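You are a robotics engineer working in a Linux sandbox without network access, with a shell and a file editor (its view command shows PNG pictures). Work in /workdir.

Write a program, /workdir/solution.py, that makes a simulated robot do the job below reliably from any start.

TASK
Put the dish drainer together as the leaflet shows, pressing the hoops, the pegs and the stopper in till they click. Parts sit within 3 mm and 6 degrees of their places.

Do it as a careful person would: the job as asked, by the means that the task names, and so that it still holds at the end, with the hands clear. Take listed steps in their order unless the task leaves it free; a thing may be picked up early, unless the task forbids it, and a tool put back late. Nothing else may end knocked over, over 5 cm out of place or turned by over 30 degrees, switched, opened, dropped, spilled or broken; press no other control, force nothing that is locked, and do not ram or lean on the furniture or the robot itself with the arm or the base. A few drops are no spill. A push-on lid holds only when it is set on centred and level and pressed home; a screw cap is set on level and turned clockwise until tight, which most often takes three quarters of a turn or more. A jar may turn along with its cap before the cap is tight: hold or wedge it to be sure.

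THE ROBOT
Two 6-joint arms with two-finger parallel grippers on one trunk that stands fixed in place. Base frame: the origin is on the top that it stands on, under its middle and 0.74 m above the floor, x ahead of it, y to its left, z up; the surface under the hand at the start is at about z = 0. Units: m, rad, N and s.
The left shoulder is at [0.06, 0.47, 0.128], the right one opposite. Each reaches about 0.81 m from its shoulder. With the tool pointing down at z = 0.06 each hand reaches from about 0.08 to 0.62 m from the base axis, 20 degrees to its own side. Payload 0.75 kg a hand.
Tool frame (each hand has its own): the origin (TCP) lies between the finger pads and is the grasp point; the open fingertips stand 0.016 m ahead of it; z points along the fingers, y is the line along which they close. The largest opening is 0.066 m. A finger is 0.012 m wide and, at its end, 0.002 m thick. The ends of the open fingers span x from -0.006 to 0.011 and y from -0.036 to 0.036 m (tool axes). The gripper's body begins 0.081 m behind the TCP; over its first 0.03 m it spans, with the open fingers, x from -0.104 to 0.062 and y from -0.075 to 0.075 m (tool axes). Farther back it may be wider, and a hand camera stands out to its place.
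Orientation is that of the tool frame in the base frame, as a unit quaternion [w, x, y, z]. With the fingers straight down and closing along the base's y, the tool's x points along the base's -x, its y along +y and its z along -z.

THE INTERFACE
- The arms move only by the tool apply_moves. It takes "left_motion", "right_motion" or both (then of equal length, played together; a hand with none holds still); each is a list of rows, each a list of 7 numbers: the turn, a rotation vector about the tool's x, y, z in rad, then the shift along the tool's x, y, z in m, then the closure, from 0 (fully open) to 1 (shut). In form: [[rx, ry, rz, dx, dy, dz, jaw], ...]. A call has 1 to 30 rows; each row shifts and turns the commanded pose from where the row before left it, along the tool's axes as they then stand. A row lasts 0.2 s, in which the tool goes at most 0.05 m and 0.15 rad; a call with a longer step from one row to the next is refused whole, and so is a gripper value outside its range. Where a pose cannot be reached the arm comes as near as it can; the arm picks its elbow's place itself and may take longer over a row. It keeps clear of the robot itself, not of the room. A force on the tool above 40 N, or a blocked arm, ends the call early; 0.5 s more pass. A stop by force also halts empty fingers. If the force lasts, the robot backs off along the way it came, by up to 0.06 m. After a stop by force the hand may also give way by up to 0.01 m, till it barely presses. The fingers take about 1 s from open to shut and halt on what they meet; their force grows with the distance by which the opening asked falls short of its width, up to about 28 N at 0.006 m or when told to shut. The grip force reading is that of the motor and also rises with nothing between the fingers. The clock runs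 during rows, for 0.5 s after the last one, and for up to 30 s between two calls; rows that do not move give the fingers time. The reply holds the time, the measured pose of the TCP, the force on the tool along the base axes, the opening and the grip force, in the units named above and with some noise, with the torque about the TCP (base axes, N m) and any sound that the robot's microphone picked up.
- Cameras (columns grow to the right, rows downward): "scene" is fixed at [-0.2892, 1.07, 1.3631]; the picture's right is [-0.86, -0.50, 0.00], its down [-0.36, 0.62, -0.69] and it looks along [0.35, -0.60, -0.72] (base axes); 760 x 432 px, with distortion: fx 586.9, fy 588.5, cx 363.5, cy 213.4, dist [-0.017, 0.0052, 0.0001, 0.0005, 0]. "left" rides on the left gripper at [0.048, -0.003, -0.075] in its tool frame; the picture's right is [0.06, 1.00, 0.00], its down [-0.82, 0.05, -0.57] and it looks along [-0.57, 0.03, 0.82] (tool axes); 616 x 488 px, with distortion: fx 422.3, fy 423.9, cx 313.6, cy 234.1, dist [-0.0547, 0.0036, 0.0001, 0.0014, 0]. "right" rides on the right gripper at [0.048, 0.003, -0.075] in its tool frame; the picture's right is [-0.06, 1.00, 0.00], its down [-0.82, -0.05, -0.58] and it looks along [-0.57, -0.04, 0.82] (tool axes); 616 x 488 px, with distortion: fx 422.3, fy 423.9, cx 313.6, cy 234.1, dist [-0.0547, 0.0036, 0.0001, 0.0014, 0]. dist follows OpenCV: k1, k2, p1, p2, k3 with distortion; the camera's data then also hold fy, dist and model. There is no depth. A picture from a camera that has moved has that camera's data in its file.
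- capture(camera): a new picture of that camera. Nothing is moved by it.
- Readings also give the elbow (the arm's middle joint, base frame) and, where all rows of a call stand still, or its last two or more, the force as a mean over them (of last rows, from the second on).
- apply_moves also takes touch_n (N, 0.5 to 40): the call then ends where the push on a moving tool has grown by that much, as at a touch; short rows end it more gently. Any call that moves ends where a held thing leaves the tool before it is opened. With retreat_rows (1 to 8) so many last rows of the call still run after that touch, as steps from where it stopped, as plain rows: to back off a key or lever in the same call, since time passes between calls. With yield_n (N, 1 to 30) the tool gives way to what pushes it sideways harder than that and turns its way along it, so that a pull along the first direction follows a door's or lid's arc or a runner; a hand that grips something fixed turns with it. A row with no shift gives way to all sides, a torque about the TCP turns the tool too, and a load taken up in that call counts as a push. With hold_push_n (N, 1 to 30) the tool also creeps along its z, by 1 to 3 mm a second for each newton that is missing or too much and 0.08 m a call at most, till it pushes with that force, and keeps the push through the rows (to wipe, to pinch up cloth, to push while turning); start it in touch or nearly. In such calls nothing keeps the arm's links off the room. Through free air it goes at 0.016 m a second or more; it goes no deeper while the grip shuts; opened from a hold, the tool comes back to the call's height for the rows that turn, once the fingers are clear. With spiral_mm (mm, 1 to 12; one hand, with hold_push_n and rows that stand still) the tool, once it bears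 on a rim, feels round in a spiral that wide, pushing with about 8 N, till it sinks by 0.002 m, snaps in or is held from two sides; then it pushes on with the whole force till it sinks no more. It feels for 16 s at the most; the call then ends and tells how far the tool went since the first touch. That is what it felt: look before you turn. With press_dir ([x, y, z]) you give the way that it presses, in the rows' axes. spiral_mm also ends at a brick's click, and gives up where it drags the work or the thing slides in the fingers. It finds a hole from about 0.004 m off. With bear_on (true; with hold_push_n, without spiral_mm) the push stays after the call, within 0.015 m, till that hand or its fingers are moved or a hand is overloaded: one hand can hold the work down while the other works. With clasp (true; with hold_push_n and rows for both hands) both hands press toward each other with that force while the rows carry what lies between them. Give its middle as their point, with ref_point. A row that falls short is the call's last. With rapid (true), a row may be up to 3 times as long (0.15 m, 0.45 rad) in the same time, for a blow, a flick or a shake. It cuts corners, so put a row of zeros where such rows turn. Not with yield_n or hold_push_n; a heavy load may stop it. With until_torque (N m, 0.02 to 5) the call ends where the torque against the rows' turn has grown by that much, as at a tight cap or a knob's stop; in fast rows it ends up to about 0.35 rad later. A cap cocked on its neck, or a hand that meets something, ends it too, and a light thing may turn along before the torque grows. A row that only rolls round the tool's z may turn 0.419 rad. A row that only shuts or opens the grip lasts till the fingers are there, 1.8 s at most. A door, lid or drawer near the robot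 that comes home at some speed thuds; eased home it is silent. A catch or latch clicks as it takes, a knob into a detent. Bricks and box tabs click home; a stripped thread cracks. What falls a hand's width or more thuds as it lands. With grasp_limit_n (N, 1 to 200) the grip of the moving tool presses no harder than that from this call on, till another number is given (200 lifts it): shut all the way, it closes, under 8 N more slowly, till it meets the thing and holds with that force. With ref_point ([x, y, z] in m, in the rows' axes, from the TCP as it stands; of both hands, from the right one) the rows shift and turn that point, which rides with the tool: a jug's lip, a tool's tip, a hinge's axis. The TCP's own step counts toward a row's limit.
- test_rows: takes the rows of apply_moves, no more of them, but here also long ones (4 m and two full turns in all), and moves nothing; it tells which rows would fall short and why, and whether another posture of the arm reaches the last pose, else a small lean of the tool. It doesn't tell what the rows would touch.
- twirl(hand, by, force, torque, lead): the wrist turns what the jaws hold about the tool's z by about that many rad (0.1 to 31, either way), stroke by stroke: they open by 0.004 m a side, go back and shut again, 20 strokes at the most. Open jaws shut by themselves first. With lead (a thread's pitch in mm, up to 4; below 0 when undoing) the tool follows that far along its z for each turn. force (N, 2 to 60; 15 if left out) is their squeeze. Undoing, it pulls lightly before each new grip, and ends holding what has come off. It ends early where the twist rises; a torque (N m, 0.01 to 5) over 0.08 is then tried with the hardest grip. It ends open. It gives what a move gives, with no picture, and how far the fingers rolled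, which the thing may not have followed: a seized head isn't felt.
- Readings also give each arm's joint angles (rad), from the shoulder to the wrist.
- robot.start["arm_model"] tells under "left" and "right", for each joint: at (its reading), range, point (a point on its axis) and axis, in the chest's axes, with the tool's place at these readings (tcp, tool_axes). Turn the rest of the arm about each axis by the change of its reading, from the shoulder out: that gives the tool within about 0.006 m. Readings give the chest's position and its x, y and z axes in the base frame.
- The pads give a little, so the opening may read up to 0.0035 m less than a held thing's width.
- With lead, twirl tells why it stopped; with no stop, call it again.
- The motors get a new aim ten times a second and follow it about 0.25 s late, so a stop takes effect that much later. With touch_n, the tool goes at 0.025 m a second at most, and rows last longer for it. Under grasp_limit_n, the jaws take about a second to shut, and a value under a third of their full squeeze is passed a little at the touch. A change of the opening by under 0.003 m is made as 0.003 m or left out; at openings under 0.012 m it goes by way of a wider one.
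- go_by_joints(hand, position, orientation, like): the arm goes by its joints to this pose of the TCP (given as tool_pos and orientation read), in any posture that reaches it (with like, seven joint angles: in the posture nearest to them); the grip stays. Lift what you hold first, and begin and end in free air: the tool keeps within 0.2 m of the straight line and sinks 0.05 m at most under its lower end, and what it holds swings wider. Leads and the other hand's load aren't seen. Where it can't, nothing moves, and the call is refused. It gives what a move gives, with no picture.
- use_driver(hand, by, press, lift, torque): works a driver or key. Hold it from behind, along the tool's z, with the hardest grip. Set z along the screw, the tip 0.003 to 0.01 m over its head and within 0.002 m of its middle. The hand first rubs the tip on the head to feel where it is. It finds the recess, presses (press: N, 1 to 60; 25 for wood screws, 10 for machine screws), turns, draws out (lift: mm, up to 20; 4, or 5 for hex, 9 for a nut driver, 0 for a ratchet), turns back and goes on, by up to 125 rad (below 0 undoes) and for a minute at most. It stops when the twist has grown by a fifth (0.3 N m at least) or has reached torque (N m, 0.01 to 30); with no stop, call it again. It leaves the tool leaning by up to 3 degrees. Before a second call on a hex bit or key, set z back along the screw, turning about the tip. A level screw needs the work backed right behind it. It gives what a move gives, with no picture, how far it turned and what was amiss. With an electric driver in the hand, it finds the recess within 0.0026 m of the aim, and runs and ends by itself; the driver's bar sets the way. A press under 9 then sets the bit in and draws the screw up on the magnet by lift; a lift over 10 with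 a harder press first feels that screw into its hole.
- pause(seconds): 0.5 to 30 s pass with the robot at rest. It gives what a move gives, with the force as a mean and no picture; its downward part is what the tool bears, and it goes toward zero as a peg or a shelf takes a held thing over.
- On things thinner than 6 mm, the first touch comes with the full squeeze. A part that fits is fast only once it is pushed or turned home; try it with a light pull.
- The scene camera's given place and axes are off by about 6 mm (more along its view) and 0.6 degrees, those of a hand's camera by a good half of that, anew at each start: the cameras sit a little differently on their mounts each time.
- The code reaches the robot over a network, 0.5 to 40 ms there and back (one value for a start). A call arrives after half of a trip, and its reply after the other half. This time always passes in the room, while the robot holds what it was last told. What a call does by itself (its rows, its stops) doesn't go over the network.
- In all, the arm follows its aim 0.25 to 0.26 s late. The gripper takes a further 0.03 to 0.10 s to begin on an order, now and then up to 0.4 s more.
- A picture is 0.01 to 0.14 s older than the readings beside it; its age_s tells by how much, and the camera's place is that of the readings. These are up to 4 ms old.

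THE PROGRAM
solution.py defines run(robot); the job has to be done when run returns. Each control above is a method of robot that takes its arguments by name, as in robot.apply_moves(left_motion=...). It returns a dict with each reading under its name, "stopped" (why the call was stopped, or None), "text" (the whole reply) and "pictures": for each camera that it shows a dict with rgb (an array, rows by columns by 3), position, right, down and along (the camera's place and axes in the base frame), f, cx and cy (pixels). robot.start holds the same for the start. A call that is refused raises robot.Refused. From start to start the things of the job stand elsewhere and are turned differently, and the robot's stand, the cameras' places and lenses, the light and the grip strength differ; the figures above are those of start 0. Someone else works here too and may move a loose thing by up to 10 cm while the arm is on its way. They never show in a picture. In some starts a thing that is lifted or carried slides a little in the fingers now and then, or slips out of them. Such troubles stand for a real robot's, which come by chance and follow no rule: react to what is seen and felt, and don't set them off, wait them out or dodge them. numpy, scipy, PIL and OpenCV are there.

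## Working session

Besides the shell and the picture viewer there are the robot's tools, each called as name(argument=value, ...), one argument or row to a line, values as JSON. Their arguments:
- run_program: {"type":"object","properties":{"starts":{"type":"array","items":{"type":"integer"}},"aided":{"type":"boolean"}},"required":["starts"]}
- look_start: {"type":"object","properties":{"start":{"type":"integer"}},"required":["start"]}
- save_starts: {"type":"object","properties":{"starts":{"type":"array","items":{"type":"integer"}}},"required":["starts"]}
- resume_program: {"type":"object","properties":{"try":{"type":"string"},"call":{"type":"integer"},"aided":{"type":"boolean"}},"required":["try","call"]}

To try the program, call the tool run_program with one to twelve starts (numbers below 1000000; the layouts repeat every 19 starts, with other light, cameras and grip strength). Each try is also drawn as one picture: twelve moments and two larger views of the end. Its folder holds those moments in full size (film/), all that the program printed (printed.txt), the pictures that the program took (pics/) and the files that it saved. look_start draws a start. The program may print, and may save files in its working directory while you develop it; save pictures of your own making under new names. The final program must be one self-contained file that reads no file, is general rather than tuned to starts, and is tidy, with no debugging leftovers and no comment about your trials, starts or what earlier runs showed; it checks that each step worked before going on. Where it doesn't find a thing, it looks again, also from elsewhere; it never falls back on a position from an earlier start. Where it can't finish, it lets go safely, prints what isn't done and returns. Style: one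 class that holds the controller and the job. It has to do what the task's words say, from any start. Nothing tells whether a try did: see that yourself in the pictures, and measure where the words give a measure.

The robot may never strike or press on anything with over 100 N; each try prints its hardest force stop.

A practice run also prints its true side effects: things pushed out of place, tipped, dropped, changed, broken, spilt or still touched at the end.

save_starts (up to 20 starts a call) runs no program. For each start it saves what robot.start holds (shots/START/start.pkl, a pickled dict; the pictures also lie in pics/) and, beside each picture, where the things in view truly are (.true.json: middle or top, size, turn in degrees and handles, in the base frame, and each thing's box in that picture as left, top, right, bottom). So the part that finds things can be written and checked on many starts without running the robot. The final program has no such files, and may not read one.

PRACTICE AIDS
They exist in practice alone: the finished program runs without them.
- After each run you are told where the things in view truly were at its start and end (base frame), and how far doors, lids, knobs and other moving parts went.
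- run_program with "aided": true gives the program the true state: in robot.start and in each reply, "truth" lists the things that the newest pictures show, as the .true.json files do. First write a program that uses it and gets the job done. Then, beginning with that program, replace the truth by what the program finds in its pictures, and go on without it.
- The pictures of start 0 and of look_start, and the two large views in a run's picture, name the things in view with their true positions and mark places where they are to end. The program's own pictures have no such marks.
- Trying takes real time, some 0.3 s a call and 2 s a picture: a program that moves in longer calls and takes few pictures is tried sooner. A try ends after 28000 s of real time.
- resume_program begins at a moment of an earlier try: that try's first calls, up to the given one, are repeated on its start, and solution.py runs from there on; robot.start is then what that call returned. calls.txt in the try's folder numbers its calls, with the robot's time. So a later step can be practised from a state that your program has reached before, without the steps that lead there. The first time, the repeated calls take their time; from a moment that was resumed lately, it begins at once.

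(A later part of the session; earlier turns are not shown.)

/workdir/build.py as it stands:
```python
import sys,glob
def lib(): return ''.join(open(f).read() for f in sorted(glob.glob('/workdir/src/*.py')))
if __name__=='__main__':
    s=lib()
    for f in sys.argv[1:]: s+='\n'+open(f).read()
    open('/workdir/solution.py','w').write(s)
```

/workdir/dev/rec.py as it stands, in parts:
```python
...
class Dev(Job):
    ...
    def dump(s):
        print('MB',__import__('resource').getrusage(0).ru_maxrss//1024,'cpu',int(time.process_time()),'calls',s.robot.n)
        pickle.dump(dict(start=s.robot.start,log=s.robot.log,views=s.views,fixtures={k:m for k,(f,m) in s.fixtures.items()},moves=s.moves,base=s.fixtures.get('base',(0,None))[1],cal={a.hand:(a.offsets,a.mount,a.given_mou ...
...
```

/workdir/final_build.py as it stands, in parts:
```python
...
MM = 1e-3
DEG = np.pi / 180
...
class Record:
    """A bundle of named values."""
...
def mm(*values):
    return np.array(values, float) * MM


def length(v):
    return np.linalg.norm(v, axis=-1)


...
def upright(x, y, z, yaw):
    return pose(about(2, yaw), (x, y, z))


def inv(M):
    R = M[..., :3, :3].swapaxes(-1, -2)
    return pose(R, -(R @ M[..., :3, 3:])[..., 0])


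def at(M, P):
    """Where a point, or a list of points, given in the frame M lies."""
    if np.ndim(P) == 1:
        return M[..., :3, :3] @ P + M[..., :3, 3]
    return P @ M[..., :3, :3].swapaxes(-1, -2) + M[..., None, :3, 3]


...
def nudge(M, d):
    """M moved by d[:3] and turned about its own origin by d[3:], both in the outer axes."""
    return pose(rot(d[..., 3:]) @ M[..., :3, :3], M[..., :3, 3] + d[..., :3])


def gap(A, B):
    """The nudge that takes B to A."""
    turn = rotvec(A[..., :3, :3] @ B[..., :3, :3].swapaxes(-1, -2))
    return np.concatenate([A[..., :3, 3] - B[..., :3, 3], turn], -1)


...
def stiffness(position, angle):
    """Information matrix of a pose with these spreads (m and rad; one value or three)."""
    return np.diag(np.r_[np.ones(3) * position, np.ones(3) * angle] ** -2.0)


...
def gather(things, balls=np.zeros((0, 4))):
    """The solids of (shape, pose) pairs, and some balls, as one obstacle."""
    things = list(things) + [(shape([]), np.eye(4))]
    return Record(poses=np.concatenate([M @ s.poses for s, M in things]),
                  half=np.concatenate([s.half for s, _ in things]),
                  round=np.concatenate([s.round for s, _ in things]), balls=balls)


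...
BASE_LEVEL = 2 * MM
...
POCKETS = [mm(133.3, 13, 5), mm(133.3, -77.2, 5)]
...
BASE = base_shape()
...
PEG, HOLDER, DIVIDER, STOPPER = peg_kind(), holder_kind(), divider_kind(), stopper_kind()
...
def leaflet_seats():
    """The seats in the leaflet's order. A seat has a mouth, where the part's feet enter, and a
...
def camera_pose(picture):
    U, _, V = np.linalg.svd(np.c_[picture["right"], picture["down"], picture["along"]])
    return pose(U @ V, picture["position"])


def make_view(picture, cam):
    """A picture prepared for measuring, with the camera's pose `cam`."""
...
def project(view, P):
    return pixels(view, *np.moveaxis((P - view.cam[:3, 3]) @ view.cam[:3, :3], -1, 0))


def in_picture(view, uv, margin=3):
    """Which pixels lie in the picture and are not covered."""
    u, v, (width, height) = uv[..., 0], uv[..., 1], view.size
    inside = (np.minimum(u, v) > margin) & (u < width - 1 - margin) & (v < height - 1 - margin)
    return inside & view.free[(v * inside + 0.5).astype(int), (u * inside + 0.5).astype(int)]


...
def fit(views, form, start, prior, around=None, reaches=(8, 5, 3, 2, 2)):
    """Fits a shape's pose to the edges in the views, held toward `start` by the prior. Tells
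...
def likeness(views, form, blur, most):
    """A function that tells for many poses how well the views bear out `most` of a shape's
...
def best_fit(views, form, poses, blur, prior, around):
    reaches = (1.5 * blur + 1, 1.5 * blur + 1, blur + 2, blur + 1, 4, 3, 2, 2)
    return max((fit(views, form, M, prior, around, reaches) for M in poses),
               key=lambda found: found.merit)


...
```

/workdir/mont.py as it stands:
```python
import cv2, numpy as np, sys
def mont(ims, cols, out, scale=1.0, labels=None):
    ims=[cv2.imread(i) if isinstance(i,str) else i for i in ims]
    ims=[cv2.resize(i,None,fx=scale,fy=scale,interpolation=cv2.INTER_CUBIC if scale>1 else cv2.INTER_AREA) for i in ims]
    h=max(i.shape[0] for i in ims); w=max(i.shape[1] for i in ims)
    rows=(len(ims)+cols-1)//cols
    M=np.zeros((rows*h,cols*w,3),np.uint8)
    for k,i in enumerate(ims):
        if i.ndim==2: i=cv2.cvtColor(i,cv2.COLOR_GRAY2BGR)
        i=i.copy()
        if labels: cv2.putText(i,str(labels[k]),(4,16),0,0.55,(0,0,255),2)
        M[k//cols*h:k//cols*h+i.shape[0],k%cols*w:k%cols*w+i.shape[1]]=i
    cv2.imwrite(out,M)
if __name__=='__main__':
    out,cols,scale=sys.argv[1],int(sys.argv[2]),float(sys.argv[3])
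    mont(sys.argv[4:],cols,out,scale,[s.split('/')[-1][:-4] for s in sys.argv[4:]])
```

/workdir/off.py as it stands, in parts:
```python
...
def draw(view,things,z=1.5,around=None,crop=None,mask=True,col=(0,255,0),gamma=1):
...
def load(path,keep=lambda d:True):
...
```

View /workdir/v/stop15.png

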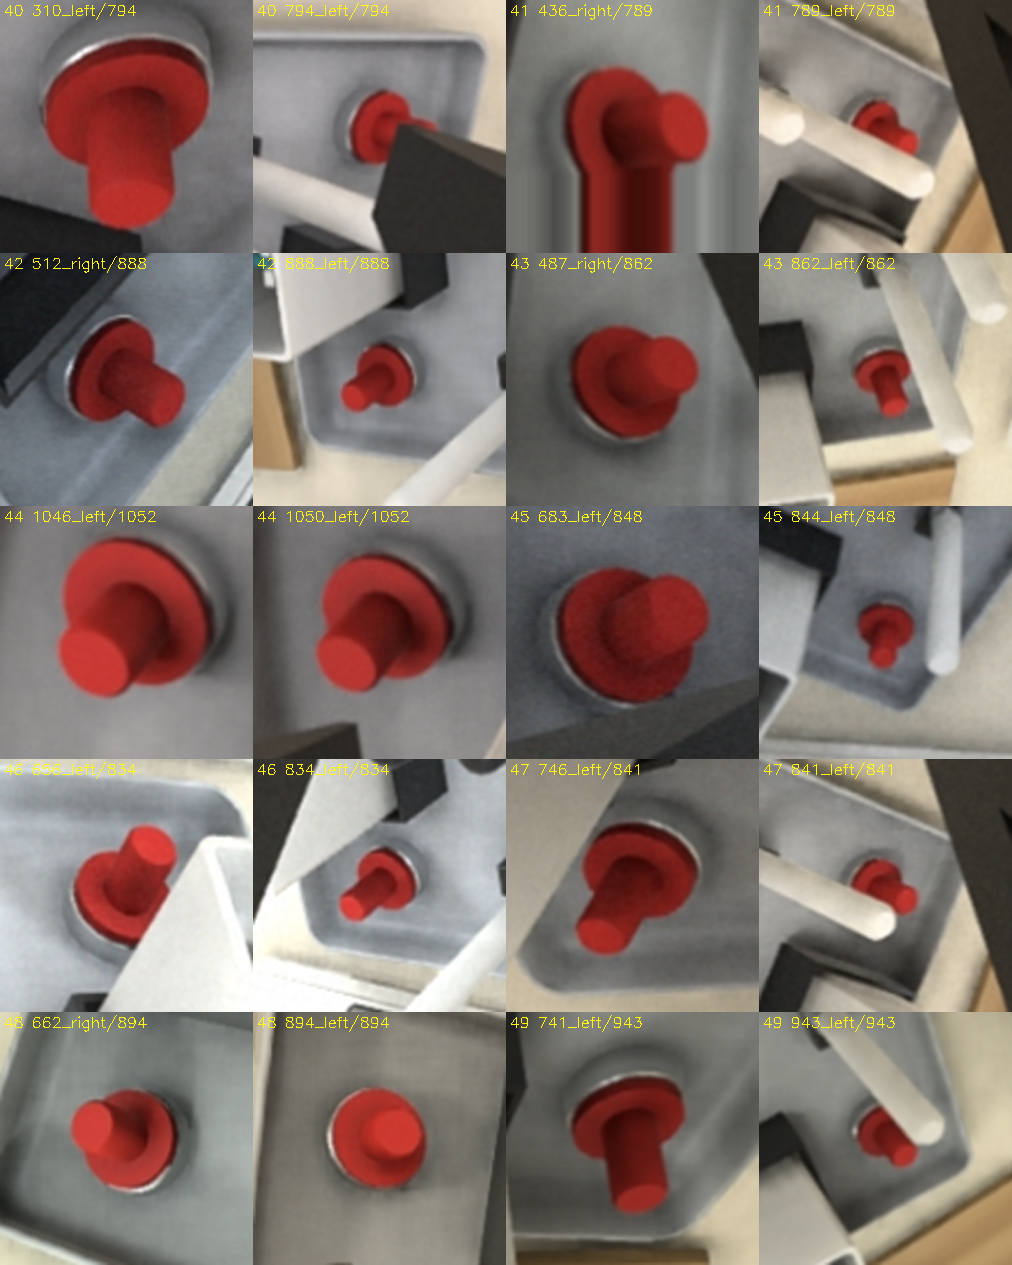

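```bash
cd /workdir && grep -n "POCKET" solution.py; sed -n '/^def base_shape/,/^def divider_shape/p' solution.py; cat > t53.py <<'E'
import sys
from final_build import *
K={'H':HOLDER,'D':DIVIDER,'T':TALL_HOOP,'L':LOW_HOOP,'P':PEG}
np.set_printoptions(precision=1,suppress=True,linewidth=200)
for line in open(sys.argv[1]):
    s,b,ps=line.strip().split('|'); x,y,a=map(float,b.split()); seats=leaflet_seats()
    parts=[(p.split()[0],np.array(list(map(float,p.split()[1:])))) for p in ps.split(';')]
    def errs(d):
        base=upright(x+d[0]*MM,y+d[1]*MM,BASE_LEVEL,(a+d[2])*DEG)
        return [(k,min((at(inv(base),v[:3])-((t.host.place if t.host else np.eye(4))@t.place)[:3,3] for t in seats if t.kind is K[k]),key=length)[:2]*1e3) for k,v in parts]
    r=least_squares(lambda d:np.r_[np.concatenate([e for k,e in errs(d) if k in 'TLP']),d[:2]],np.zeros(3)).x
    E=errs(r); print(s,r,'snap worst %.1f'%max(length(e) for k,e in E if k in 'TLP'),*[f'{k}{e}' for k,e in E if k in 'HD'])
E
python3 t53.py /tmp/ends.txt
```

```text
467:POCKETS = [mm(133.3, 13, 5), mm(133.3, -77.2, 5)]
468:POCKET_TOP = 36 * MM
489:    for floor in POCKETS:
490:        items += walls(floor, mm(30.9, 39.5), POCKET_TOP - floor[2], 2 * MM)
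767:    holders = [seat(HOLDER, floor + mm(0, 0, 31), 31, 0.8, False) for floor in POCKETS]
def base_shape():
    items = []
    for first, last, y in ((-167.1, 75.1, 85), (-165, 75, 0), (-165, 75, -100)):
        centre, half = mm((first + last) / 2, y, 0), mm((last - first) / 2, 7.45)
        items += box(centre - np.r_[half, 0], centre + np.r_[half, 16.8 * MM])
        items += frame(centre + mm(0, 0, 16.8), half, (28, 2), -1, GREY, EZ)
        items += frame(centre + mm(0, 0, 5.2), half, (28, 2), -1, GREY, -EZ)
    for top in PEG_SOCKETS:
        items += socket(top, 16 * MM, 7.3 * MM, 4.12 * MM, 12)
    for top, side in itertools.product(HOOP_SOCKETS, (50, -50)):
        items += socket(top + mm(0, side, 0), 16 * MM, 6.9 * MM, 3.07 * MM, 10)
    items += socket(DRAIN, 0, 14.5 * MM, 9.03 * MM, 20)
    for floor in POCKETS:
        items += walls(floor, mm(30.9, 39.5), POCKET_TOP - floor[2], 2 * MM)
        items += frame(floor + mm(0, 0, 31), mm(30.9, 39.5), (8, 10), -1, GREY, EZ)
        items += frame(floor + mm(0, 0, 0.2), mm(30.9, 39.5), (8, 10), -1, GREY, -EZ)
        items += frame(floor + mm(0, 0, 0.2), mm(28.9, 37.5), (8, 10), 1, GREY)
    items += frame(mm(0, 0, 22), mm(177.4, 127.3), (24, 18), -1, GREY, cut=20 * MM)
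    items += walls(mm(0, 0, 0), BASE_HALF, 21.5 * MM, 2.2 * MM)
    return shape(items + box(np.r_[-BASE_HALF, 0], np.r_[BASE_HALF, 4.5 * MM]))


def drum(low, high, radius, n, m, inside, tint):
    """An upright cylinder with n points on each side and m round each end."""
    low, high = mm(0, 0, low), mm(0, 0, high)
    return (bar(low + mm(0, 0, 0.3), high - mm(0, 0, 0.3), radius * MM, n, inside, tint)
            + ring(low, radius * MM, m, inside, tint, -EZ)
            + ring(high, radius * MM, m, inside, tint, EZ))


def block(lo, hi, n, inside, tint, bevel=0.0):
    return box(lo, hi) + outline(lo, hi, n, inside, tint, bevel)


def peg_shape():
    return shape(drum(-38, 49.5, 6.55, 18, 12, 1, WHITE) + drum(49.5, 52.5, 4.7, 0, 8, 1, WHITE)
                 + drum(-52.5, -38, 3.9, 3, 8, 1, WHITE), plain=True)


def hoop_shape(height, tint):
    top, turn = height / 2 - 6, np.linspace(0, np.pi / 2, 5)
    items = block(mm(-6, -27.2, top - 6), mm(6, 27.2, top + 6), (3, 10, 3), 1, tint, 0.45 * MM)
    for side in (1, -1):
        corner = mm(0, 36, top - 14) + 14 * MM * np.c_[0 * turn, np.cos(turn), np.sin(turn)]
        wire = np.vstack([mm(0, 50, -height / 2), corner, mm(0, 27.2, top)]) * (1, side, 1)
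        for a, b in zip(wire, wire[1:]):
            items += bar(a, b, 2.68 * MM, int(length(b - a) / 0.005), -1, GREY)
    return shape(items, plain=True)


def holder_shape():
    half, rim, corner = mm(27.1, 36.1), mm(0, 0, 46.9), 4.5 * MM
    items = walls(mm(0, 0, -47.2), half, 94.4 * MM, 3 * MM, 3 * MM)
    items += box(mm(-24, -33, -47.2), mm(24, 33, -44.5))
    for side in (1, -1):
        items += frame(side * rim, half - 0.3 * MM, (8, 10), 1, WHITE, side * EZ, corner)
    items += frame(rim, half - 3 * MM, (8, 10), 1, WHITE, cut=3 * MM)
    for x, y in itertools.product((1, -1), (1, -1)):
        axis = np.r_[(half - corner) * (x, y), 0]
        for way in (EZ, -EZ):
            items += points(between(axis - rim, axis + rim, 12), way, x * EX, y * EY, 1, WHITE,
                            corner)
        items += box(mm(20 * x, 2.5 * y, -44.5), mm(24 * x, 8.3 * y, 47.2))
        items += frame(mm(22 * x, 5.4 * y, 47.1), mm(2, 2.9), (1, 2), 1, GREY)
    return shape(items)


def divider_shape():
40 [ 0.1 -0.1 -0.1] snap worst 0.6 H[ 0.9 -1.4] D[ 0.9 -1.4] H[ 1.5 -0.2] D[ 1.5 -0.2]
41 [-0.4  0.3 -0.2] snap worst 0.7 H[1.2 0.4] D[ 1.1 -1.6] H[ 1.1 -0.6] D[1.2 0.4]
42 [0.3 0.3 0.1] snap worst 0.7 H[ 1.5 -0.5] D[ 1.5 -0.5] H[ 1.  -0.5] D[ 2.  -0.4]
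43 [-0.4 -0.1 -0.3] snap worst 0.4 H[ 0.4 -0.5] D[ 0.4 -0.5] H[ 2.4 -1.3] D[ 2.4 -1.3]
44 [-0.5 -0.4  0.4] snap worst 0.6 H[ 1.  -1.4] D[ 1.6 -0.9] H[ 1.6 -0.9] D[ 0.  -1.5]
45 [-0.3  0.2  0.1] snap worst 0.6 H[ 1.2 -0.5] D[1.6 0.6] H[1.6 0.6] D[ 1.2 -0.5]
46 [-0.1 -0.5 -0.2] snap worst 0.5 H[0.4 0.2] D[-0.6  0.3] H[0.4 0.2] D[0.4 0.2]
47 [ 0.5 -0.4  0.4] snap worst 0.7 H[ 0.5 -0.5] D[-0.  -0.7] H[ 1.  -0.7] D[ 0.5 -0.5]
48 [-0.   0.2 -0.4] snap worst 0.6 H[ 2.1 -1.3] D[ 2. -1.] H[ 2. -1.] D[ 2.1 -1.3]
49 [ 0.3  0.  -0.4] snap worst 0.6 H[ 1.1 -0.5] D[ 1.1 -0.5] H[1.6 0.4] D[1.6 0.4]
```

```bash
cd /workdir && sed -n '/^def make_view/,/^def rough_poses/p' solution.py | head -230; sed -n '/    def anchor/,/    def calibration_misfit/p' solution.py | head -120; cat off.py
```

```text
def make_view(picture, cam):
    """A picture prepared for measuring, with the camera's pose `cam`."""
    rgb = np.asarray(picture["rgb"])
    smooth = cv2.GaussianBlur(rgb.astype(np.float32), (0, 0), 0.7)
    return Record(rgb=rgb, smooth=smooth, cam=cam,
                  focal=(float(picture["f"]), float(picture.get("fy", picture["f"]))),
                  centre=(float(picture["cx"]), float(picture["cy"])),
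                  dist=[float(k) for k in picture.get("dist", np.zeros(5))],
                  size=rgb.shape[1::-1], free=np.ones(rgb.shape[:2], bool))


def moved_view(view, cam):
    return Record(**{**vars(view), "cam": cam})


def pixels(view, x, y, z):
    """Pixels of points in the camera's frame; those behind it fall far outside the picture."""
    k1, k2, p1, p2, k3 = view.dist
    x, y = x / np.maximum(z, 1e-3), y / np.maximum(z, 1e-3)
    r2 = np.minimum(x * x + y * y, 2.0)
    g = 1 + r2 * (k1 + r2 * (k2 + r2 * k3))
    cross = 2 * np.clip(x * y, -1, 1)
    u = (x * g + p1 * cross + p2 * (r2 + 2 * np.minimum(x * x, 2))) * view.focal[0] + view.centre[0]
    v = (y * g + p2 * cross + p1 * (r2 + 2 * np.minimum(y * y, 2))) * view.focal[1] + view.centre[1]
    return np.stack([np.where(z > 5e-3, u, -1e4), v], -1)


def project(view, P):
    return pixels(view, *np.moveaxis((P - view.cam[:3, 3]) @ view.cam[:3, :3], -1, 0))


def in_picture(view, uv, margin=3):
    """Which pixels lie in the picture and are not covered."""
    u, v, (width, height) = uv[..., 0], uv[..., 1], view.size
    inside = (np.minimum(u, v) > margin) & (u < width - 1 - margin) & (v < height - 1 - margin)
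    return inside & view.free[(v * inside + 0.5).astype(int), (u * inside + 0.5).astype(int)]


def covered(view, hulls, margin):
    """The view without the pixels that these convex bodies, given by their corners, cover."""
    mask = np.zeros(view.free.shape, np.uint8)
    for corners in hulls:
        uv = project(view, corners)
        uv = np.clip(uv[uv[:, 0] > -9e3], -4e3, 4e3)
        if len(uv):
            cv2.fillConvexPoly(mask, cv2.convexHull(uv.round().astype(np.int32)), 1)
    return Record(**{**vars(view), "free": view.free & (cv2.dilate(mask, disc(margin)) == 0)})


def finger_hulls(tool, opening):
    return [at(tool, (piece.reshape(-1, 3) + EY * opening / 2) * (1, side, 1))
            for piece, side in itertools.product(FINGER_HULLS, (1, -1))]


def solid_hulls(solids):
    return at(solids.poses, solids.half[:, None] * list(itertools.product((1, -1), repeat=3)))


def disc(radius):
    return cv2.getStructuringElement(cv2.MORPH_ELLIPSE, (2 * radius + 1,) * 2)


def edge_pixels(view, form, k, M, P, out):
    """Pixels of the edge points and the picture's normals there, toward the brighter side."""
    R, P = M[..., :3, :3].swapaxes(-1, -2), at(M, P)
    uv = project(view, P)
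    normal = unit(project(view, P + 1e-4 * form.edges[k, 3:6] @ R) - uv)[..., ::-1] * (1, -1)
    side = np.sum((project(view, P + 1e-4 * out @ R) - uv) * normal, -1) * form.edges[k, 12]
    return P, uv, normal * np.where(side > 0, -1, 1)[..., None]


def samples(view, form, M, around=None):
    """The numbers of the edge points of a shape at pose M that the view can see."""
    k, P, _ = visible_edges(form, at(inv(M), view.cam[:3, 3]),
                            lambda P: in_picture(view, project(view, at(M, P))))
    if around is not None:
        eye, P = view.cam[:3, 3], at(M, P)
        k = k[~hidden(around, eye, P, 0.5 * MM) & ~behind_balls(around.balls, eye, P)]
    return k


def expect(view, form, k, M):
    """Pixels and normals of some edge points, and how they move as the shape is nudged."""
    P, out, _ = edges_from(form, at(inv(M), view.cam[:3, 3]))
    P, uv, normal = edge_pixels(view, form, k, M, P[k], out[k])
    pull = np.sum((project(view, P + 1e-5 * np.eye(3)[:, None]) - uv) * normal, 2).T / 1e-5
    return uv, normal, np.c_[pull, np.cross(P - M[:3, 3], pull)]


def measure(view, form, k, M, reach):
    """How far, in pixels, the picture's edges lie from the shape's, and how strong they are."""
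    uv, normal, J = expect(view, form, k, M)
    s = np.arange(-reach - 1.5, reach + 1.6, 0.5)
    lines = (uv[:, None, None] + s[:, None] * normal[:, None, None]
             + np.array([-1, 0, 1])[:, None, None] * (normal[:, ::-1] * (1, -1))[:, None, None])
    colours = cv2.remap(view.smooth, lines.reshape(-1, len(s), 2).astype(np.float32), None,
                        cv2.INTER_CUBIC, borderMode=cv2.BORDER_REPLICATE)
    profile = colours.reshape(len(k), 3, len(s), 3).mean(1)
    change = profile[:, 2:] - profile[:, :-2]
    tint = form.edges[k, 13].astype(int)
    slope = np.where(tint[:, None] == WHITE, length(change @ TINTS[[WHITE, GREY]].T),
                     np.einsum("nsc,nc->ns", change, TINTS[tint]))
    before, top, after, s = slope[:, :-2], slope[:, 1:-1], slope[:, 2:], s[2:-2]
    merit = np.minimum(top, 12 + 0.15 * top) * np.exp(-(s / reach) ** 2)
    merit *= (top >= before) & (top > after) & (top > 1.5)
    best = np.arange(len(k)), merit.argmax(1)
    bend = np.minimum(before[best] - 2 * top[best] + after[best], -1e-6)
    found = (merit[best] > 0) & in_picture(view, uv, 1)
    offset = np.where(found, s[best[1]] + 0.25 * (before[best] - after[best]) / bend, 0)
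    return offset, top[best] * found, J * found[:, None]


def fit(views, form, start, prior, around=None, reaches=(8, 5, 3, 2, 2)):
    """Fits a shape's pose to the edges in the views, held toward `start` by the prior. Tells
    how many edge points should show, and how many of them and what share were hit."""
    M = start
    for step, reach in enumerate(reaches):
        if step % 2 == 0:
            seen = [(view, samples(view, form, M, around)) for view in views]
        found = [measure(view, form, k, M, reach) for view, k in seen if len(k)]
        if not found:
            return Record(pose=start, shown=0, hits=0, share=0.0, merit=0.0)
        offset, strength, J = (np.concatenate(column) for column in zip(*found))
        trust, d = np.minimum(strength / 10, 1) ** 2, np.zeros(6)
        for scale in (0.7, 0.4, 0.25, 0.25):
            weight = trust / (1 + ((offset - J @ d) / (scale * reach)) ** 2) ** 2
            info = J.T @ (J * weight[:, None])
            d = np.linalg.solve(info + prior, J.T @ (weight * offset) + prior @ gap(start, M))
        M = nudge(M, d)
    good = (strength > 2.5) & (np.abs(offset - J @ d) < 1)
    return Record(pose=M, shown=len(good), hits=int(good.sum()), share=good.mean(),
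                  merit=good.sum() * good.mean() ** 2)


def edge_maps(view, tint, blur):
    """How much each pixel's surroundings look like an edge of each direction, from 0 to 255."""
    image = cv2.GaussianBlur(view.smooth, (0, 0), 0.9)
    slopes = np.array([[cv2.Sobel(image @ TINTS[mix], cv2.CV_32F, *order) / 8
                        for order in ((1, 0), (0, 1))]
                       for mix in ((WHITE, GREY) if tint == WHITE else (tint,))])
    sizes = np.hypot(slopes[:, 0], slopes[:, 1]) + 1e-3
    gx, gy = np.where(sizes[0] > sizes[-1], slopes[0], slopes[-1]) / sizes.max(0)
    weight = 255 / (1 + ((3.5 if tint <= WOOD else 7) / sizes.max(0)) ** 2) * view.free
    maps = []
    for a in np.arange(BINS // 2 if tint == WHITE else BINS) * 2 * np.pi / BINS:
        along = gx * np.float32(np.cos(a)) + gy * np.float32(np.sin(a))
        along = along * (along if tint == WHITE else np.maximum(along, 0))
        spread = cv2.dilate((along * along * along * weight).astype(np.uint8), disc(blur // 2))
        maps.append(cv2.GaussianBlur(spread, (0, 0), 0.5 * blur))
    return np.array(maps * (BINS // len(maps)))


def likeness(views, form, blur, most):
    """A function that tells for many poses how well the views bear out `most` of a shape's
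    edge points there, from 0 to 1."""
    E = form.edges[evenly(len(form.edges), most)].astype(np.float32)
    P, along, face, other_face, inside, radius = *np.split(E[:, :12].T, 4), E[:, 12], E[:, 14]
    side = np.cross(along, face + other_face, axis=0)
    tints, layer = np.unique(E[:, 13].astype(int), return_inverse=True)
    maps = [np.array([edge_maps(view, tint, blur) for tint in tints]) for view in views]

    def tally(view, edges, poses):
        C = (inv(view.cam) @ poses).astype(np.float32)
        eye = inv(C)[:, :3, 3].astype(np.float32)
        facing, other, sense = (eye @ v - np.sum(P * v, 0) for v in (face, other_face, side))
        spots, tangents = C[:, :3, :3] @ P + C[:, :3, 3:], C[:, :3, :3] @ along
        out = np.cross(spots, tangents, axis=1)
        out *= (np.where((sense > 0) & (radius == 0), -1, 1).astype(np.float32)
                / np.sqrt(np.sum(out * out, 1) + 1e-12))[:, None]
        uv = pixels(view, *np.moveaxis(spots + radius * out, 1, 0))
        counts = in_picture(view, uv) & (facing * other <= 0) & ((sense <= 0) | (radius == 0))
        u, v = np.moveaxis((uv * counts[..., None] + 0.5).astype(int), -1, 0)
        bins = np.arctan2(-inside * out[:, 1], -inside * out[:, 0]) * (BINS / (2 * np.pi))
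        values = edges[layer, np.rint(bins).astype(int) % BINS, v, u]
        return np.array([np.sum(values * counts, 1) / 255, counts.sum(1)])

    def score(poses):
        blocks = np.array_split(poses, len(poses) * most // 40000 + 1)
        total, count = np.hstack([sum(tally(*pair, block) for pair in zip(views, maps))
                                  for block in blocks])
        return total / (count + 0.15 * len(E) * len(views))
    return score


def best_poses(scores, poses, n, angle=15 * DEG, axes=(0, 2)):
    """The n best of the poses that differ from each other in their places or in these axes."""
    poses, chosen = poses[np.argsort(-scores)[:60 * n]], []
    while len(poses) and len(chosen) < n:
        chosen.append(poses[0].copy())
        alike = np.sum(poses[:, :3, axes] * poses[0, :3][:, axes], 1).min(1) > np.cos(angle)
        poses = poses[~alike | (length(poses[:, :3, 3] - poses[0, :3, 3]) > 0.012)]
    return np.array(chosen)


def best_fit(views, form, poses, blur, prior, around):
    reaches = (1.5 * blur + 1, 1.5 * blur + 1, blur + 2, blur + 1, 4, 3, 2, 2)
    return max((fit(views, form, M, prior, around, reaches) for M in poses),
               key=lambda found: found.merit)


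def search(views, form, turns, places, blur, prior, around=None, tries=5, most=100):
    """The best fit of a shape that starts from one of these rotations and places."""
    poses = pose(turns[:, None], places).reshape(-1, 4, 4)
    scores = likeness(views, form, blur, most)(poses)
    return best_fit(views, form, best_poses(scores, poses, tries), blur, prior, around)


def hunt(views, kind, poses, around, random):
    """The best fit of a part that is reached from any of these rough poses, as they are moved
    at random toward better likeness in ever sharper pictures."""
    axes, finalists = (2,) if len(kind.turns) > 2 else (0, 2), []
    for blur, most, keep in ((9, 40, 400), (5, 80, 120), (3, 160, 50)):
        score = likeness(views, kind.form, blur, most)
        if blur < 9:
            poses = np.concatenate([poses, poses @ END_FOR_END])
        weights = np.minimum(whiteness(views, poses), 0.8) if kind is HOLDER else 1
        poses = best_poses(score(poses) * weights, poses, keep, 2.5 * blur * DEG, axes)
        finalists += list(poses[:6])
        spread = 0.7 * blur * MM * np.repeat((1, 1.6 / kind.size), 3)
        for share in (1, 1, 0.7, 0.7, 0.5, 0.5, 0.3):
            steps = random.normal(size=(16, len(poses), 6)) * spread * share
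            steps[0] = 0
            moved = nudge(np.tile(poses, (16, 1, 1)), steps.reshape(-1, 6))
            best = score(moved).reshape(16, -1).argmax(0)
            poses = moved.reshape(16, -1, 4, 4)[best, range(len(poses))]
    finalists += list(best_poses(score(poses), poses, 10, 8 * DEG, axes))
    return best_fit(views, kind.form, finalists, 3, stiffness(5 * MM, 15 * DEG), around)


def mouth_evidence(views, M, around):
    def anchor(self, view, form, M, around, prior, least):
        """The view with its camera placed by what it shows of a thing that is known to be at
        pose M. It is marked as astray if the thing plainly is not there."""
        found = fit([view], form, M, prior, around, (5, 3, 2, 2))
        if found.hits > least and found.share > 0.52:
            view = moved_view(view, M @ inv(found.pose) @ view.cam)
        view.astray = found.shown > 2 * least and found.share < 0.42
        return view

    def on_base(self, arm, views):
        around, prior = self.surroundings(arm, ["base"]), stiffness(1.5 * MM, 0.4 * DEG)
        return [self.anchor(view, BASE, self.base, around, prior, 60) for view in views]

    def observe_on_base(self, arm, part, keep_off=None):
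        views = self.on_base(arm, self.observe(arm, part, 3, keep_off))
        if all(view.astray for view in views):
            raise Setback("the base is not where it was", self.base[:3, 3])
        return views

    def observe(self, arm, part, count, keep_off=None, slant=(25 * DEG, 78 * DEG)):
        """Views from the places that tell most about where a part's feet are."""
        self.open_up(arm)
        around, views = self.surroundings(arm, [part]), []
        feet = at(part.pose, part.kind.feet)
        levers = np.array([np.c_[np.eye(3), np.cross(foot - part.pose[:3, 3], np.eye(3))]
                           for foot in feet]) * np.array([1, 1, 0.5])[:, None]
        known, floor = stiffness(3 * MM, 3 * DEG), np.linalg.inv(stiffness(0.2 * MM, 0.1 * DEG))
        obstacles = self.surroundings(arm)
        if keep_off is not None:
            obstacles.balls = np.vstack([obstacles.balls, keep_off])
        target = (feet.mean(0) + part.pose[:3, 3]) / 2
        Q = self.viewpoints(arm, target, obstacles, (0.15, 0.3), slant, 70, 0.018)
        tells = []
        for cam in tool_at(arm.root, Q) @ arm.mount:
            view = moved_view(arm.view, cam)
            J = expect(view, part.kind.form, samples(view, part.kind.form, part.pose, around),
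                       part.pose)[2]
            tells.append(np.linalg.inv(np.linalg.inv(J.T @ J + 1e-3 * known) + floor))
        tried = np.zeros(len(Q))
        for _ in range(min(count + 3, len(Q))):
            spread = np.einsum("fij,njk,fik->n", levers, np.linalg.inv(known + tells), levers)
            best = np.argmin(np.log(spread) + 0.8 * joint_distance(Q, arm.q) + tried)
            tried[best] = np.inf
            try:
                self.travel(arm, Q[best], insist=False)
            except Setback:
                if arm.stopped:
                    raise
                continue
            views.append(self.look(arm))
            known = known + tells[best]
            if len(views) == count:
                break
        if not views:
            raise Setback(f"the {arm.hand} camera cannot get to the {part.kind.name}")
        return views

    def locate(self, part, views, arm, spread=(3 * MM, 3 * DEG)):
        """Fits a part to the views of an arm, from where it is thought to be."""
        around, prior = self.surroundings(arm, [part]), stiffness(*spread)
        found = fit(views, part.kind.form, part.pose, prior, around, (10, 7, 5, 3, 2, 2))
        return found if part.seat else either_end(views, part.kind, found, around)

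    def accept(self, part, found):
        """Takes a fit for the part's pose if it is good enough, and tells whether it was."""
        if found.hits < 8 or found.share < 0.55:
            return False
        part.pose = found.pose
        for arm in self.arms:
            if arm.held is part:
                part.in_hand = inv(arm.tool) @ part.pose
        return True

    # -------------------------------------------------------------- choosing grips

    def holding_costs(self, arm, part, held, openings, rise):
        """For rows of tool poses at a part, what it costs the arm to come to each, to be there
        and to `rise` from there."""
        around = self.surroundings(without=[part])
        near, far = held @ shift(-0.02 * EZ), held @ shift(-STAND_OFF * EZ)
        Q = solve_joints(arm.root, np.array([held, near, shift(rise * EZ) @ held, far]))
        room = np.where(np.abs(Q - Q[0]).max((0, 3)) < 0.9, joint_room(Q).min(0), -1)
        costs = np.where(room > 0.02, 0.6 * np.exp(-np.abs(room) / 0.12), np.inf)
        costs += 0.05 * np.abs(Q[0, ..., 3])
        gaps = np.full(costs.shape, 1.0)
        for postures in Q:
            t, g = np.nonzero(np.isfinite(costs) & (gaps > 0.5 * MM))
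            if len(t):
                gaps[t, g] = np.minimum(gaps[t, g], self.clearance(arm, postures[t, g], around,
                                                                   openings[g]))
        tightness = 0.6 * np.exp(-np.abs(gaps) / (5 * MM)) + 2 * np.exp(-np.abs(gaps) / MM)
        return np.where(gaps > 0.5 * MM, costs + tightness, np.inf)

    def seat_pose(self, seat):
        return (seat.host.part.pose if seat.host else self.base) @ seat.place

    def setting_costs(self, arm, part, seat, tools, openings):
        held = (self.seat_pose(seat) @ part.kind.turns)[:, None] @ tools
        costs = self.holding_costs(arm, part, held, openings, seat.depth + HOVER)
        return costs + 0.5 * (np.arccos(-tools[:, 2, 2].clip(-1, 1)) / (45 * DEG)) ** 2

    def prospects(self, part, seat):
        """For each hand and grip, what it costs to get the part seated from there."""
        kind, own = part.kind, part.kind.grips
        costs = direct = {arm.hand: own.setting + self.setting_costs(
            arm, part, seat, own.tools, own.openings).min(0) for arm in self.arms}
        if all(np.isinf(each.min()) for each in direct.values()):
            raise DeadEnd(f"no hand can get at the seat of the {kind.name}")
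        passing = np.array([passing_costs(kind, tool, width).min(0)
                            for tool, width in zip(own.tools, own.widths)])
        for _ in range(2):
            costs = {hand: np.minimum(direct[hand], (passing + costs[other]).min(1))
                     for hand, other in (HANDS, HANDS[::-1])}
        return costs

    def best_pick(self, options, prospects=None):
        """The cheapest way to take up a part, out of pairs of a part and a set of grips, as
        arguments for `pick`, or None."""
        least, choice = np.inf, None
        for (part, grips), arm in itertools.product(options, self.arms):
import build,pickle,time,json,sys,glob
from mont import mont
open('/workdir/_lib.py','w').write(build.lib()); exec(compile(build.lib(),'/workdir/_lib.py','exec'))
np.set_printoptions(precision=2,suppress=True,linewidth=200)
def cover_fingers(v,mount,opening,m):
    v.free=np.ones_like(v.free); v.free=covered(v,finger_hulls(v.cam@inv(mount),opening),m).free
def draw(view,things,z=1.5,around=None,crop=None,mask=True,col=(0,255,0),gamma=1):
    src=view.rgb[:,:,::-1]
    if gamma!=1: src=(255*(src/255.)**gamma).astype(np.uint8)
    im=cv2.resize(src,None,fx=z,fy=z,interpolation=cv2.INTER_CUBIC)
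    for form,M in things:
        k=samples(view,form,M,around); P,out,_=edges_from(form,at(inv(M),view.cam[:3,3])); _,uv,n=edge_pixels(view,form,k,M,P[k],out[k])
        for u,m in zip(uv,n):
            t=np.array([-m[1],m[0]])*1.0; a=((u-t+0.5)*z-0.5)*16; b=((u+t+0.5)*z-0.5)*16
            cv2.line(im,tuple(a.astype(int).tolist()),tuple(b.astype(int).tolist()),col,1,cv2.LINE_AA,4)
    if mask:
        cs,_=cv2.findContours(cv2.resize((~view.free).astype(np.uint8),im.shape[1::-1],interpolation=cv2.INTER_NEAREST),cv2.RETR_LIST,cv2.CHAIN_APPROX_SIMPLE); cv2.drawContours(im,cs,-1,(255,0,255),1)
    if crop is not None:
        x,y,w,h=[int(c*z) for c in crop]; x=max(0,min(x,im.shape[1]-w)); y=max(0,min(y,im.shape[0]-h)); im=im[y:y+h,x:x+w]
    return im
def load(path,keep=lambda d:True):
    L=pickle.load(open(path+'/log.pkl','rb')); V=[]; F=[f for f in sorted(glob.glob(path+'/pics/*.png'),key=lambda f:int(f.split('/')[-1].split('_')[0])) if '/000_' not in f]
    for d,f in zip(L['views'],F):
        if not keep(d): continue
        name,kw,r=L['log'][d['n']-1]; p=r['pictures'][d['hand']]
        if 'rgb' not in p: p=dict(p,rgb=cv2.imread(f)[:,:,::-1].copy())
        v=make_view(p,d['cam']); cover_fingers(v,d['mount'],d['opening'],4)
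        v.given=camera_pose(p); v.truth=r.get('truth'); v.__dict__.update({k:x for k,x in d.items() if k!='cam'}); V.append(v)
    L['V']=V; return L
def recal(L,dz=0):
    for v in L['V']:
        off,mount,gm,root=L['cal'][v.hand]; v.q=solve_joints(SHOULDER[v.hand],v.given@inv(gm)); v.cam=shift(EZ*dz)@tool_at(root,v.q+off)@mount; v.mount=mount; cover_fingers(v,mount,v.opening,4)
```

```bash
cd /workdir && cat > t54.py <<'E'
import os; os.environ['OMP_NUM_THREADS']='1'; os.environ['OPENBLAS_NUM_THREADS']='1'
from off import *
run,s=sys.argv[1:3]
line=[l for l in open(sys.argv[3] if len(sys.argv)>3 else '/tmp/ends.txt') if l.startswith(s+'|')][0]
_,b,ps=line.strip().split('|'); x,y,a=map(float,b.split()); base=upright(x,y,BASE_LEVEL,a*DEG)
seats=leaflet_seats(); place=lambda t:base@(t.host.place if t.host else np.eye(4))@t.place
fs=[f for f in sorted(glob.glob(f'runs/{run}_start{s}/pics/*.json'),key=lambda f:int(f.split('/')[-1].split('_')[0])) if 'scene' not in f and 'true' not in f]
rng=np.random.default_rng(0)
pocket=(BASE.edges[:,0]>0.1)&(BASE.edges[:,0]<0.166)&(BASE.edges[:,1]<0.054)&(BASE.edges[:,1]>-0.118)
REST=Record(**{**vars(BASE),'edges':BASE.edges[~pocket]})
def anchored(f,around):
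    j=json.load(open(f)); j['rgb']=cv2.imread(f[:-4]+'png')[:,:,::-1].copy(); v=make_view(j,camera_pose(j))
    if in_picture(v,project(v,at(base,mm(120,-30,30))),30)==False: return None
    d=rng.normal(size=(6000,6))*np.repeat((5*MM,2.5*DEG),3)
    poses=v.cam@inv(nudge(np.tile(v.cam,(len(d),1,1)),d))@base
    sc=likeness([v],BASE,7,150)(poses)
    r=best_fit([v],BASE,poses[np.argsort(-sc)[:5]],7,stiffness(20*MM,5*DEG),around)
    r=fit([v],REST,r.pose,stiffness(20*MM,5*DEG),around,(3,2,2,2))
    if r.hits<130 or r.share<0.5: return None
    v.cam=base@inv(r.pose)@v.cam; v.f=f; v.hits=r.hits; return v
early=[v for v in (anchored(f,None) for f in fs[2:22]) if v]
out=f'{s} empty pockets ({len(early)} views):'
for P in POCKETS:
    form=Record(**{**vars(BASE),'edges':BASE.edges[pocket&(abs(BASE.edges[:,1]-P[1])<0.043)]})
    r=fit(early,form,base,stiffness((3*MM,3*MM,.05*MM),0.001*DEG),None,(4,3,2,2)); out+=f' {(at(inv(base)@r.pose,P)-P)[:2]*1e3}'
allp=[(t.kind.form,place(t)) for t in seats]
late=[v for v in (anchored(f,gather(allp)) for f in fs[-22:]) if v]
out+=f' | {len(late)} late views:'
for i,t in enumerate(seats):
    if t.kind not in (HOLDER,DIVIDER,STOPPER): continue
    V=late if t.kind is not DIVIDER else [v for v in late if v.f in fs[-10:]]
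    r=fit(V,t.kind.form,place(t),stiffness(3*MM,2*DEG),gather([(BASE,base)]+allp[:i]+allp[i+1:]),(8,6,4,3,2,2))
    g=gap(inv(base)@r.pose,inv(base)@place(t)); out+=f'\n    {t.kind.name} {g[:3]*1e3} {g[3:]/DEG} hits {r.hits} share {r.share:.2f}'
print(out)
E
nproc; python3 t54.py 015 43; for s in 40 41 42 44 45 46 47 48 49; do python3 t54.py 015 $s > /tmp/m$s.txt 2>&1 & sleep 2; done; wait; cat /tmp/m4?.txt
```

```text
2
43 empty pockets (14 views): [ 0.38 -0.13] [ 0.4  -1.48] | 3 late views:
    stopper [ 0.29 -0.06  0.8 ] [ 0.59  0.1  -0.  ] hits 51 share 0.93
    holder [-0.8  -0.68  0.31] [ 0.41  0.42 -0.02] hits 165 share 0.67
    holder [ 1.47 -1.13 -0.09] [ 0.29  0.32 -0.37] hits 77 share 0.46
    divider [-0.04 -0.83  0.52] [0.24 0.05 0.37] hits 51 share 0.61
    divider [ 0.21 -0.69  0.7 ] [ 0.16  0.2  -0.51] hits 21 share 0.42
40 empty pockets (14 views): [ 0.46 -0.2 ] [0.44 0.25] | 6 late views:
    stopper [ 0.2  -0.06  1.19] [0.77 0.8  0.  ] hits 150 share 0.84
    holder [ 1.51 -1.81  0.09] [ 0.53 -0.38 -0.82] hits 385 share 0.73
    holder [ 1.07 -0.7  -0.34] [ 0.28 -0.44 -0.06] hits 356 share 0.73
    divider [ 1.36 -3.13  0.83] [-0.7  -0.87 -1.07] hits 87 share 0.55
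    divider [ 0.99 -0.73 -0.23] [-0.29  0.52  0.23] hits 87 share 0.61
41 empty pockets (12 views): [ 0.55 -1.53] [ 0.64 -0.12] | 1 late views:
    stopper [ 0.85  0.29 -0.02] [ 0.22 -0.34 -0.  ] hits 34 share 1.00
    holder [ 0.94 -0.86  0.35] [ 0.01 -0.19  0.15] hits 66 share 0.80
    holder [ 0.36 -0.11  0.29] [-0.37  0.12 -0.09] hits 45 share 0.48
    divider [ 1.06 -0.39  0.33] [0.56 0.38 0.26] hits 23 share 1.00
    divider [0. 0. 0.] [0. 0. 0.] hits 0 share 0.00
42 empty pockets (13 views): [ 0.46 -0.12] [0.61 0.47] | 0 late views:
    stopper [0. 0. 0.] [0. 0. 0.] hits 0 share 0.00
    holder [0. 0. 0.] [0. 0. 0.] hits 0 share 0.00
    holder [0. 0. 0.] [0. 0. 0.] hits 0 share 0.00
    divider [0. 0. 0.] [0. 0. 0.] hits 0 share 0.00
    divider [0. 0. 0.] [0. 0. 0.] hits 0 share 0.00
44 empty pockets (16 views): [-0.04 -0.05] [0.34 0.15] | 0 late views:
    stopper [0. 0. 0.] [0. 0. 0.] hits 0 share 0.00
    holder [0. 0. 0.] [0. 0. 0.] hits 0 share 0.00
    holder [0. 0. 0.] [0. 0. 0.] hits 0 share 0.00
    divider [0. 0. 0.] [0. 0. 0.] hits 0 share 0.00
    divider [0. 0. 0.] [0. 0. 0.] hits 0 share 0.00
45 empty pockets (11 views): [0.6  0.01] [0.5  0.36] | 3 late views:
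    stopper [ 0.8  -0.01  0.66] [-0.8  -0.52  0.  ] hits 63 share 0.67
    holder [ 1.31 -1.16  1.12] [ 0.07 -0.13 -0.43] hits 137 share 0.60
    holder [1.35 0.32 0.63] [ 0.13 -0.16 -0.18] hits 149 share 0.69
    divider [ 0.88 -0.61  1.39] [0.17 0.35 0.15] hits 43 share 0.75
    divider [ 0.61 -0.05  1.2 ] [-1.03  0.25  0.17] hits 49 share 0.88
46 empty pockets (14 views): [ 0.28 -1.69] [ 0.45 -1.35] | 4 late views:
    stopper [ 0.33  0.3  -0.05] [ 0.7 -0.4  0. ] hits 122 share 0.98
    holder [ 0.61  0.07 -0.18] [ 0.1  -0.11  0.34] hits 226 share 0.69
    holder [0.21 0.16 0.77] [-0.17  0.1   0.31] hits 227 share 0.67
    divider [-0.45  0.24  1.06] [ 0.48 -0.29  0.12] hits 67 share 0.64
    divider [-0.26  0.28  1.66] [ 0.45 -0.14 -0.13] hits 79 share 0.73
47 empty pockets (13 views): [ 0.46 -1.64] [ 0.51 -1.65] | 3 late views:
    stopper [ 0.05 -0.13  1.65] [ 0.33 -0.33 -0.  ] hits 55 share 0.93
    holder [-0.25 -0.35  1.44] [ 0.42 -0.09 -0.09] hits 153 share 0.62
    holder [0.03 0.07 1.05] [ 0.06 -0.16 -0.2 ] hits 173 share 0.73
    divider [-0.68 -0.03  1.54] [ 0.79 -0.17 -0.07] hits 52 share 0.67
    divider [-0.69 -0.57  1.67] [-0.13 -0.23  0.12] hits 44 share 0.63
48 empty pockets (12 views): [0.11 0.73] [-0.25  0.62] | 5 late views:
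    stopper [-0.09 -0.28  0.75] [-0.59 -0.63  0.  ] hits 94 share 1.00
    holder [ 1.54 -1.22  0.56] [ 0.08  0.23 -0.15] hits 341 share 0.75
    holder [ 2.13 -0.74  0.39] [0.17 0.08 0.04] hits 271 share 0.63
    divider [ 2.44 -3.34  1.84] [-2.51 -0.09 -0.56] hits 77 share 0.63
    divider [ 1.72 -0.81  1.91] [-0.43  0.07  0.15] hits 64 share 0.52
49 empty pockets (16 views): [ 0.36 -0.68] [ 0.45 -1.63] | 3 late views:
    stopper [-0.05  0.1  -0.08] [ 0.99 -0.57  0.  ] hits 68 share 0.93
    holder [ 1.09 -0.86  0.56] [0.11 0.25 0.35] hits 235 share 0.86
    holder [0.83 0.36 1.99] [-0.44  0.29  0.06] hits 141 share 0.51
    divider [ 0.59 -0.98  1.4 ] [0.52 0.17 0.69] hits 71 share 0.88
    divider [0.15 0.11 2.14] [-0.7   0.24  0.41] hits 44 share 0.55
```

```bash
cd /workdir && cat > t55.py <<'E'
import os; os.environ['OMP_NUM_THREADS']='1'; os.environ['OPENBLAS_NUM_THREADS']='1'
from off import *
pocket=(BASE.edges[:,0]>0.1)&(BASE.edges[:,0]<0.166)&(BASE.edges[:,1]<0.054)&(BASE.edges[:,1]>-0.118)
REST=Record(**{**vars(BASE),'edges':BASE.edges[~pocket]})
ALL=[]
for run in sorted(glob.glob('runs/014_start*')):
    L=pickle.load(open(run+'/log.pkl','rb')); base=L['base']; ns=[d['n'] for d in L['views'][:60]]
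    for v in load(run,lambda d:d['n'] in ns[18:])['V']:
        if not in_picture(v,project(v,at(base,mm(133,-30,30))),40): continue
        r=fit([v],REST,base,stiffness(3*MM,1*DEG),None,(6,4,3,2,2,2))
        if r.hits<200 or r.share<0.65: continue
        ALL.append(Record(**{k:vars(v)[k] for k in ('rgb','focal','centre','dist','size','free')},cam=inv(r.pose)@v.cam,run=run,n=v.n,hits=r.hits))
print(len(ALL))
pickle.dump([vars(v) for v in ALL],open('/tmp/pv.pkl','wb'))
V=sorted(ALL,key=lambda v:length(v.cam[:3,3]-mm(133,-30,30)))
ims=[]; seen=set()
for v in V:
    if v.run in seen: continue
    seen.add(v.run); u=project(v,mm(133,-32,20)); ims.append(draw(v,[(BASE,np.eye(4))],2,None,(u[0]-170,u[1]-150,340,300),False,gamma=0.55))
mont(ims[:4],2,'v/pk.png',1)
E
python3 t55.py
```

```text
12
```

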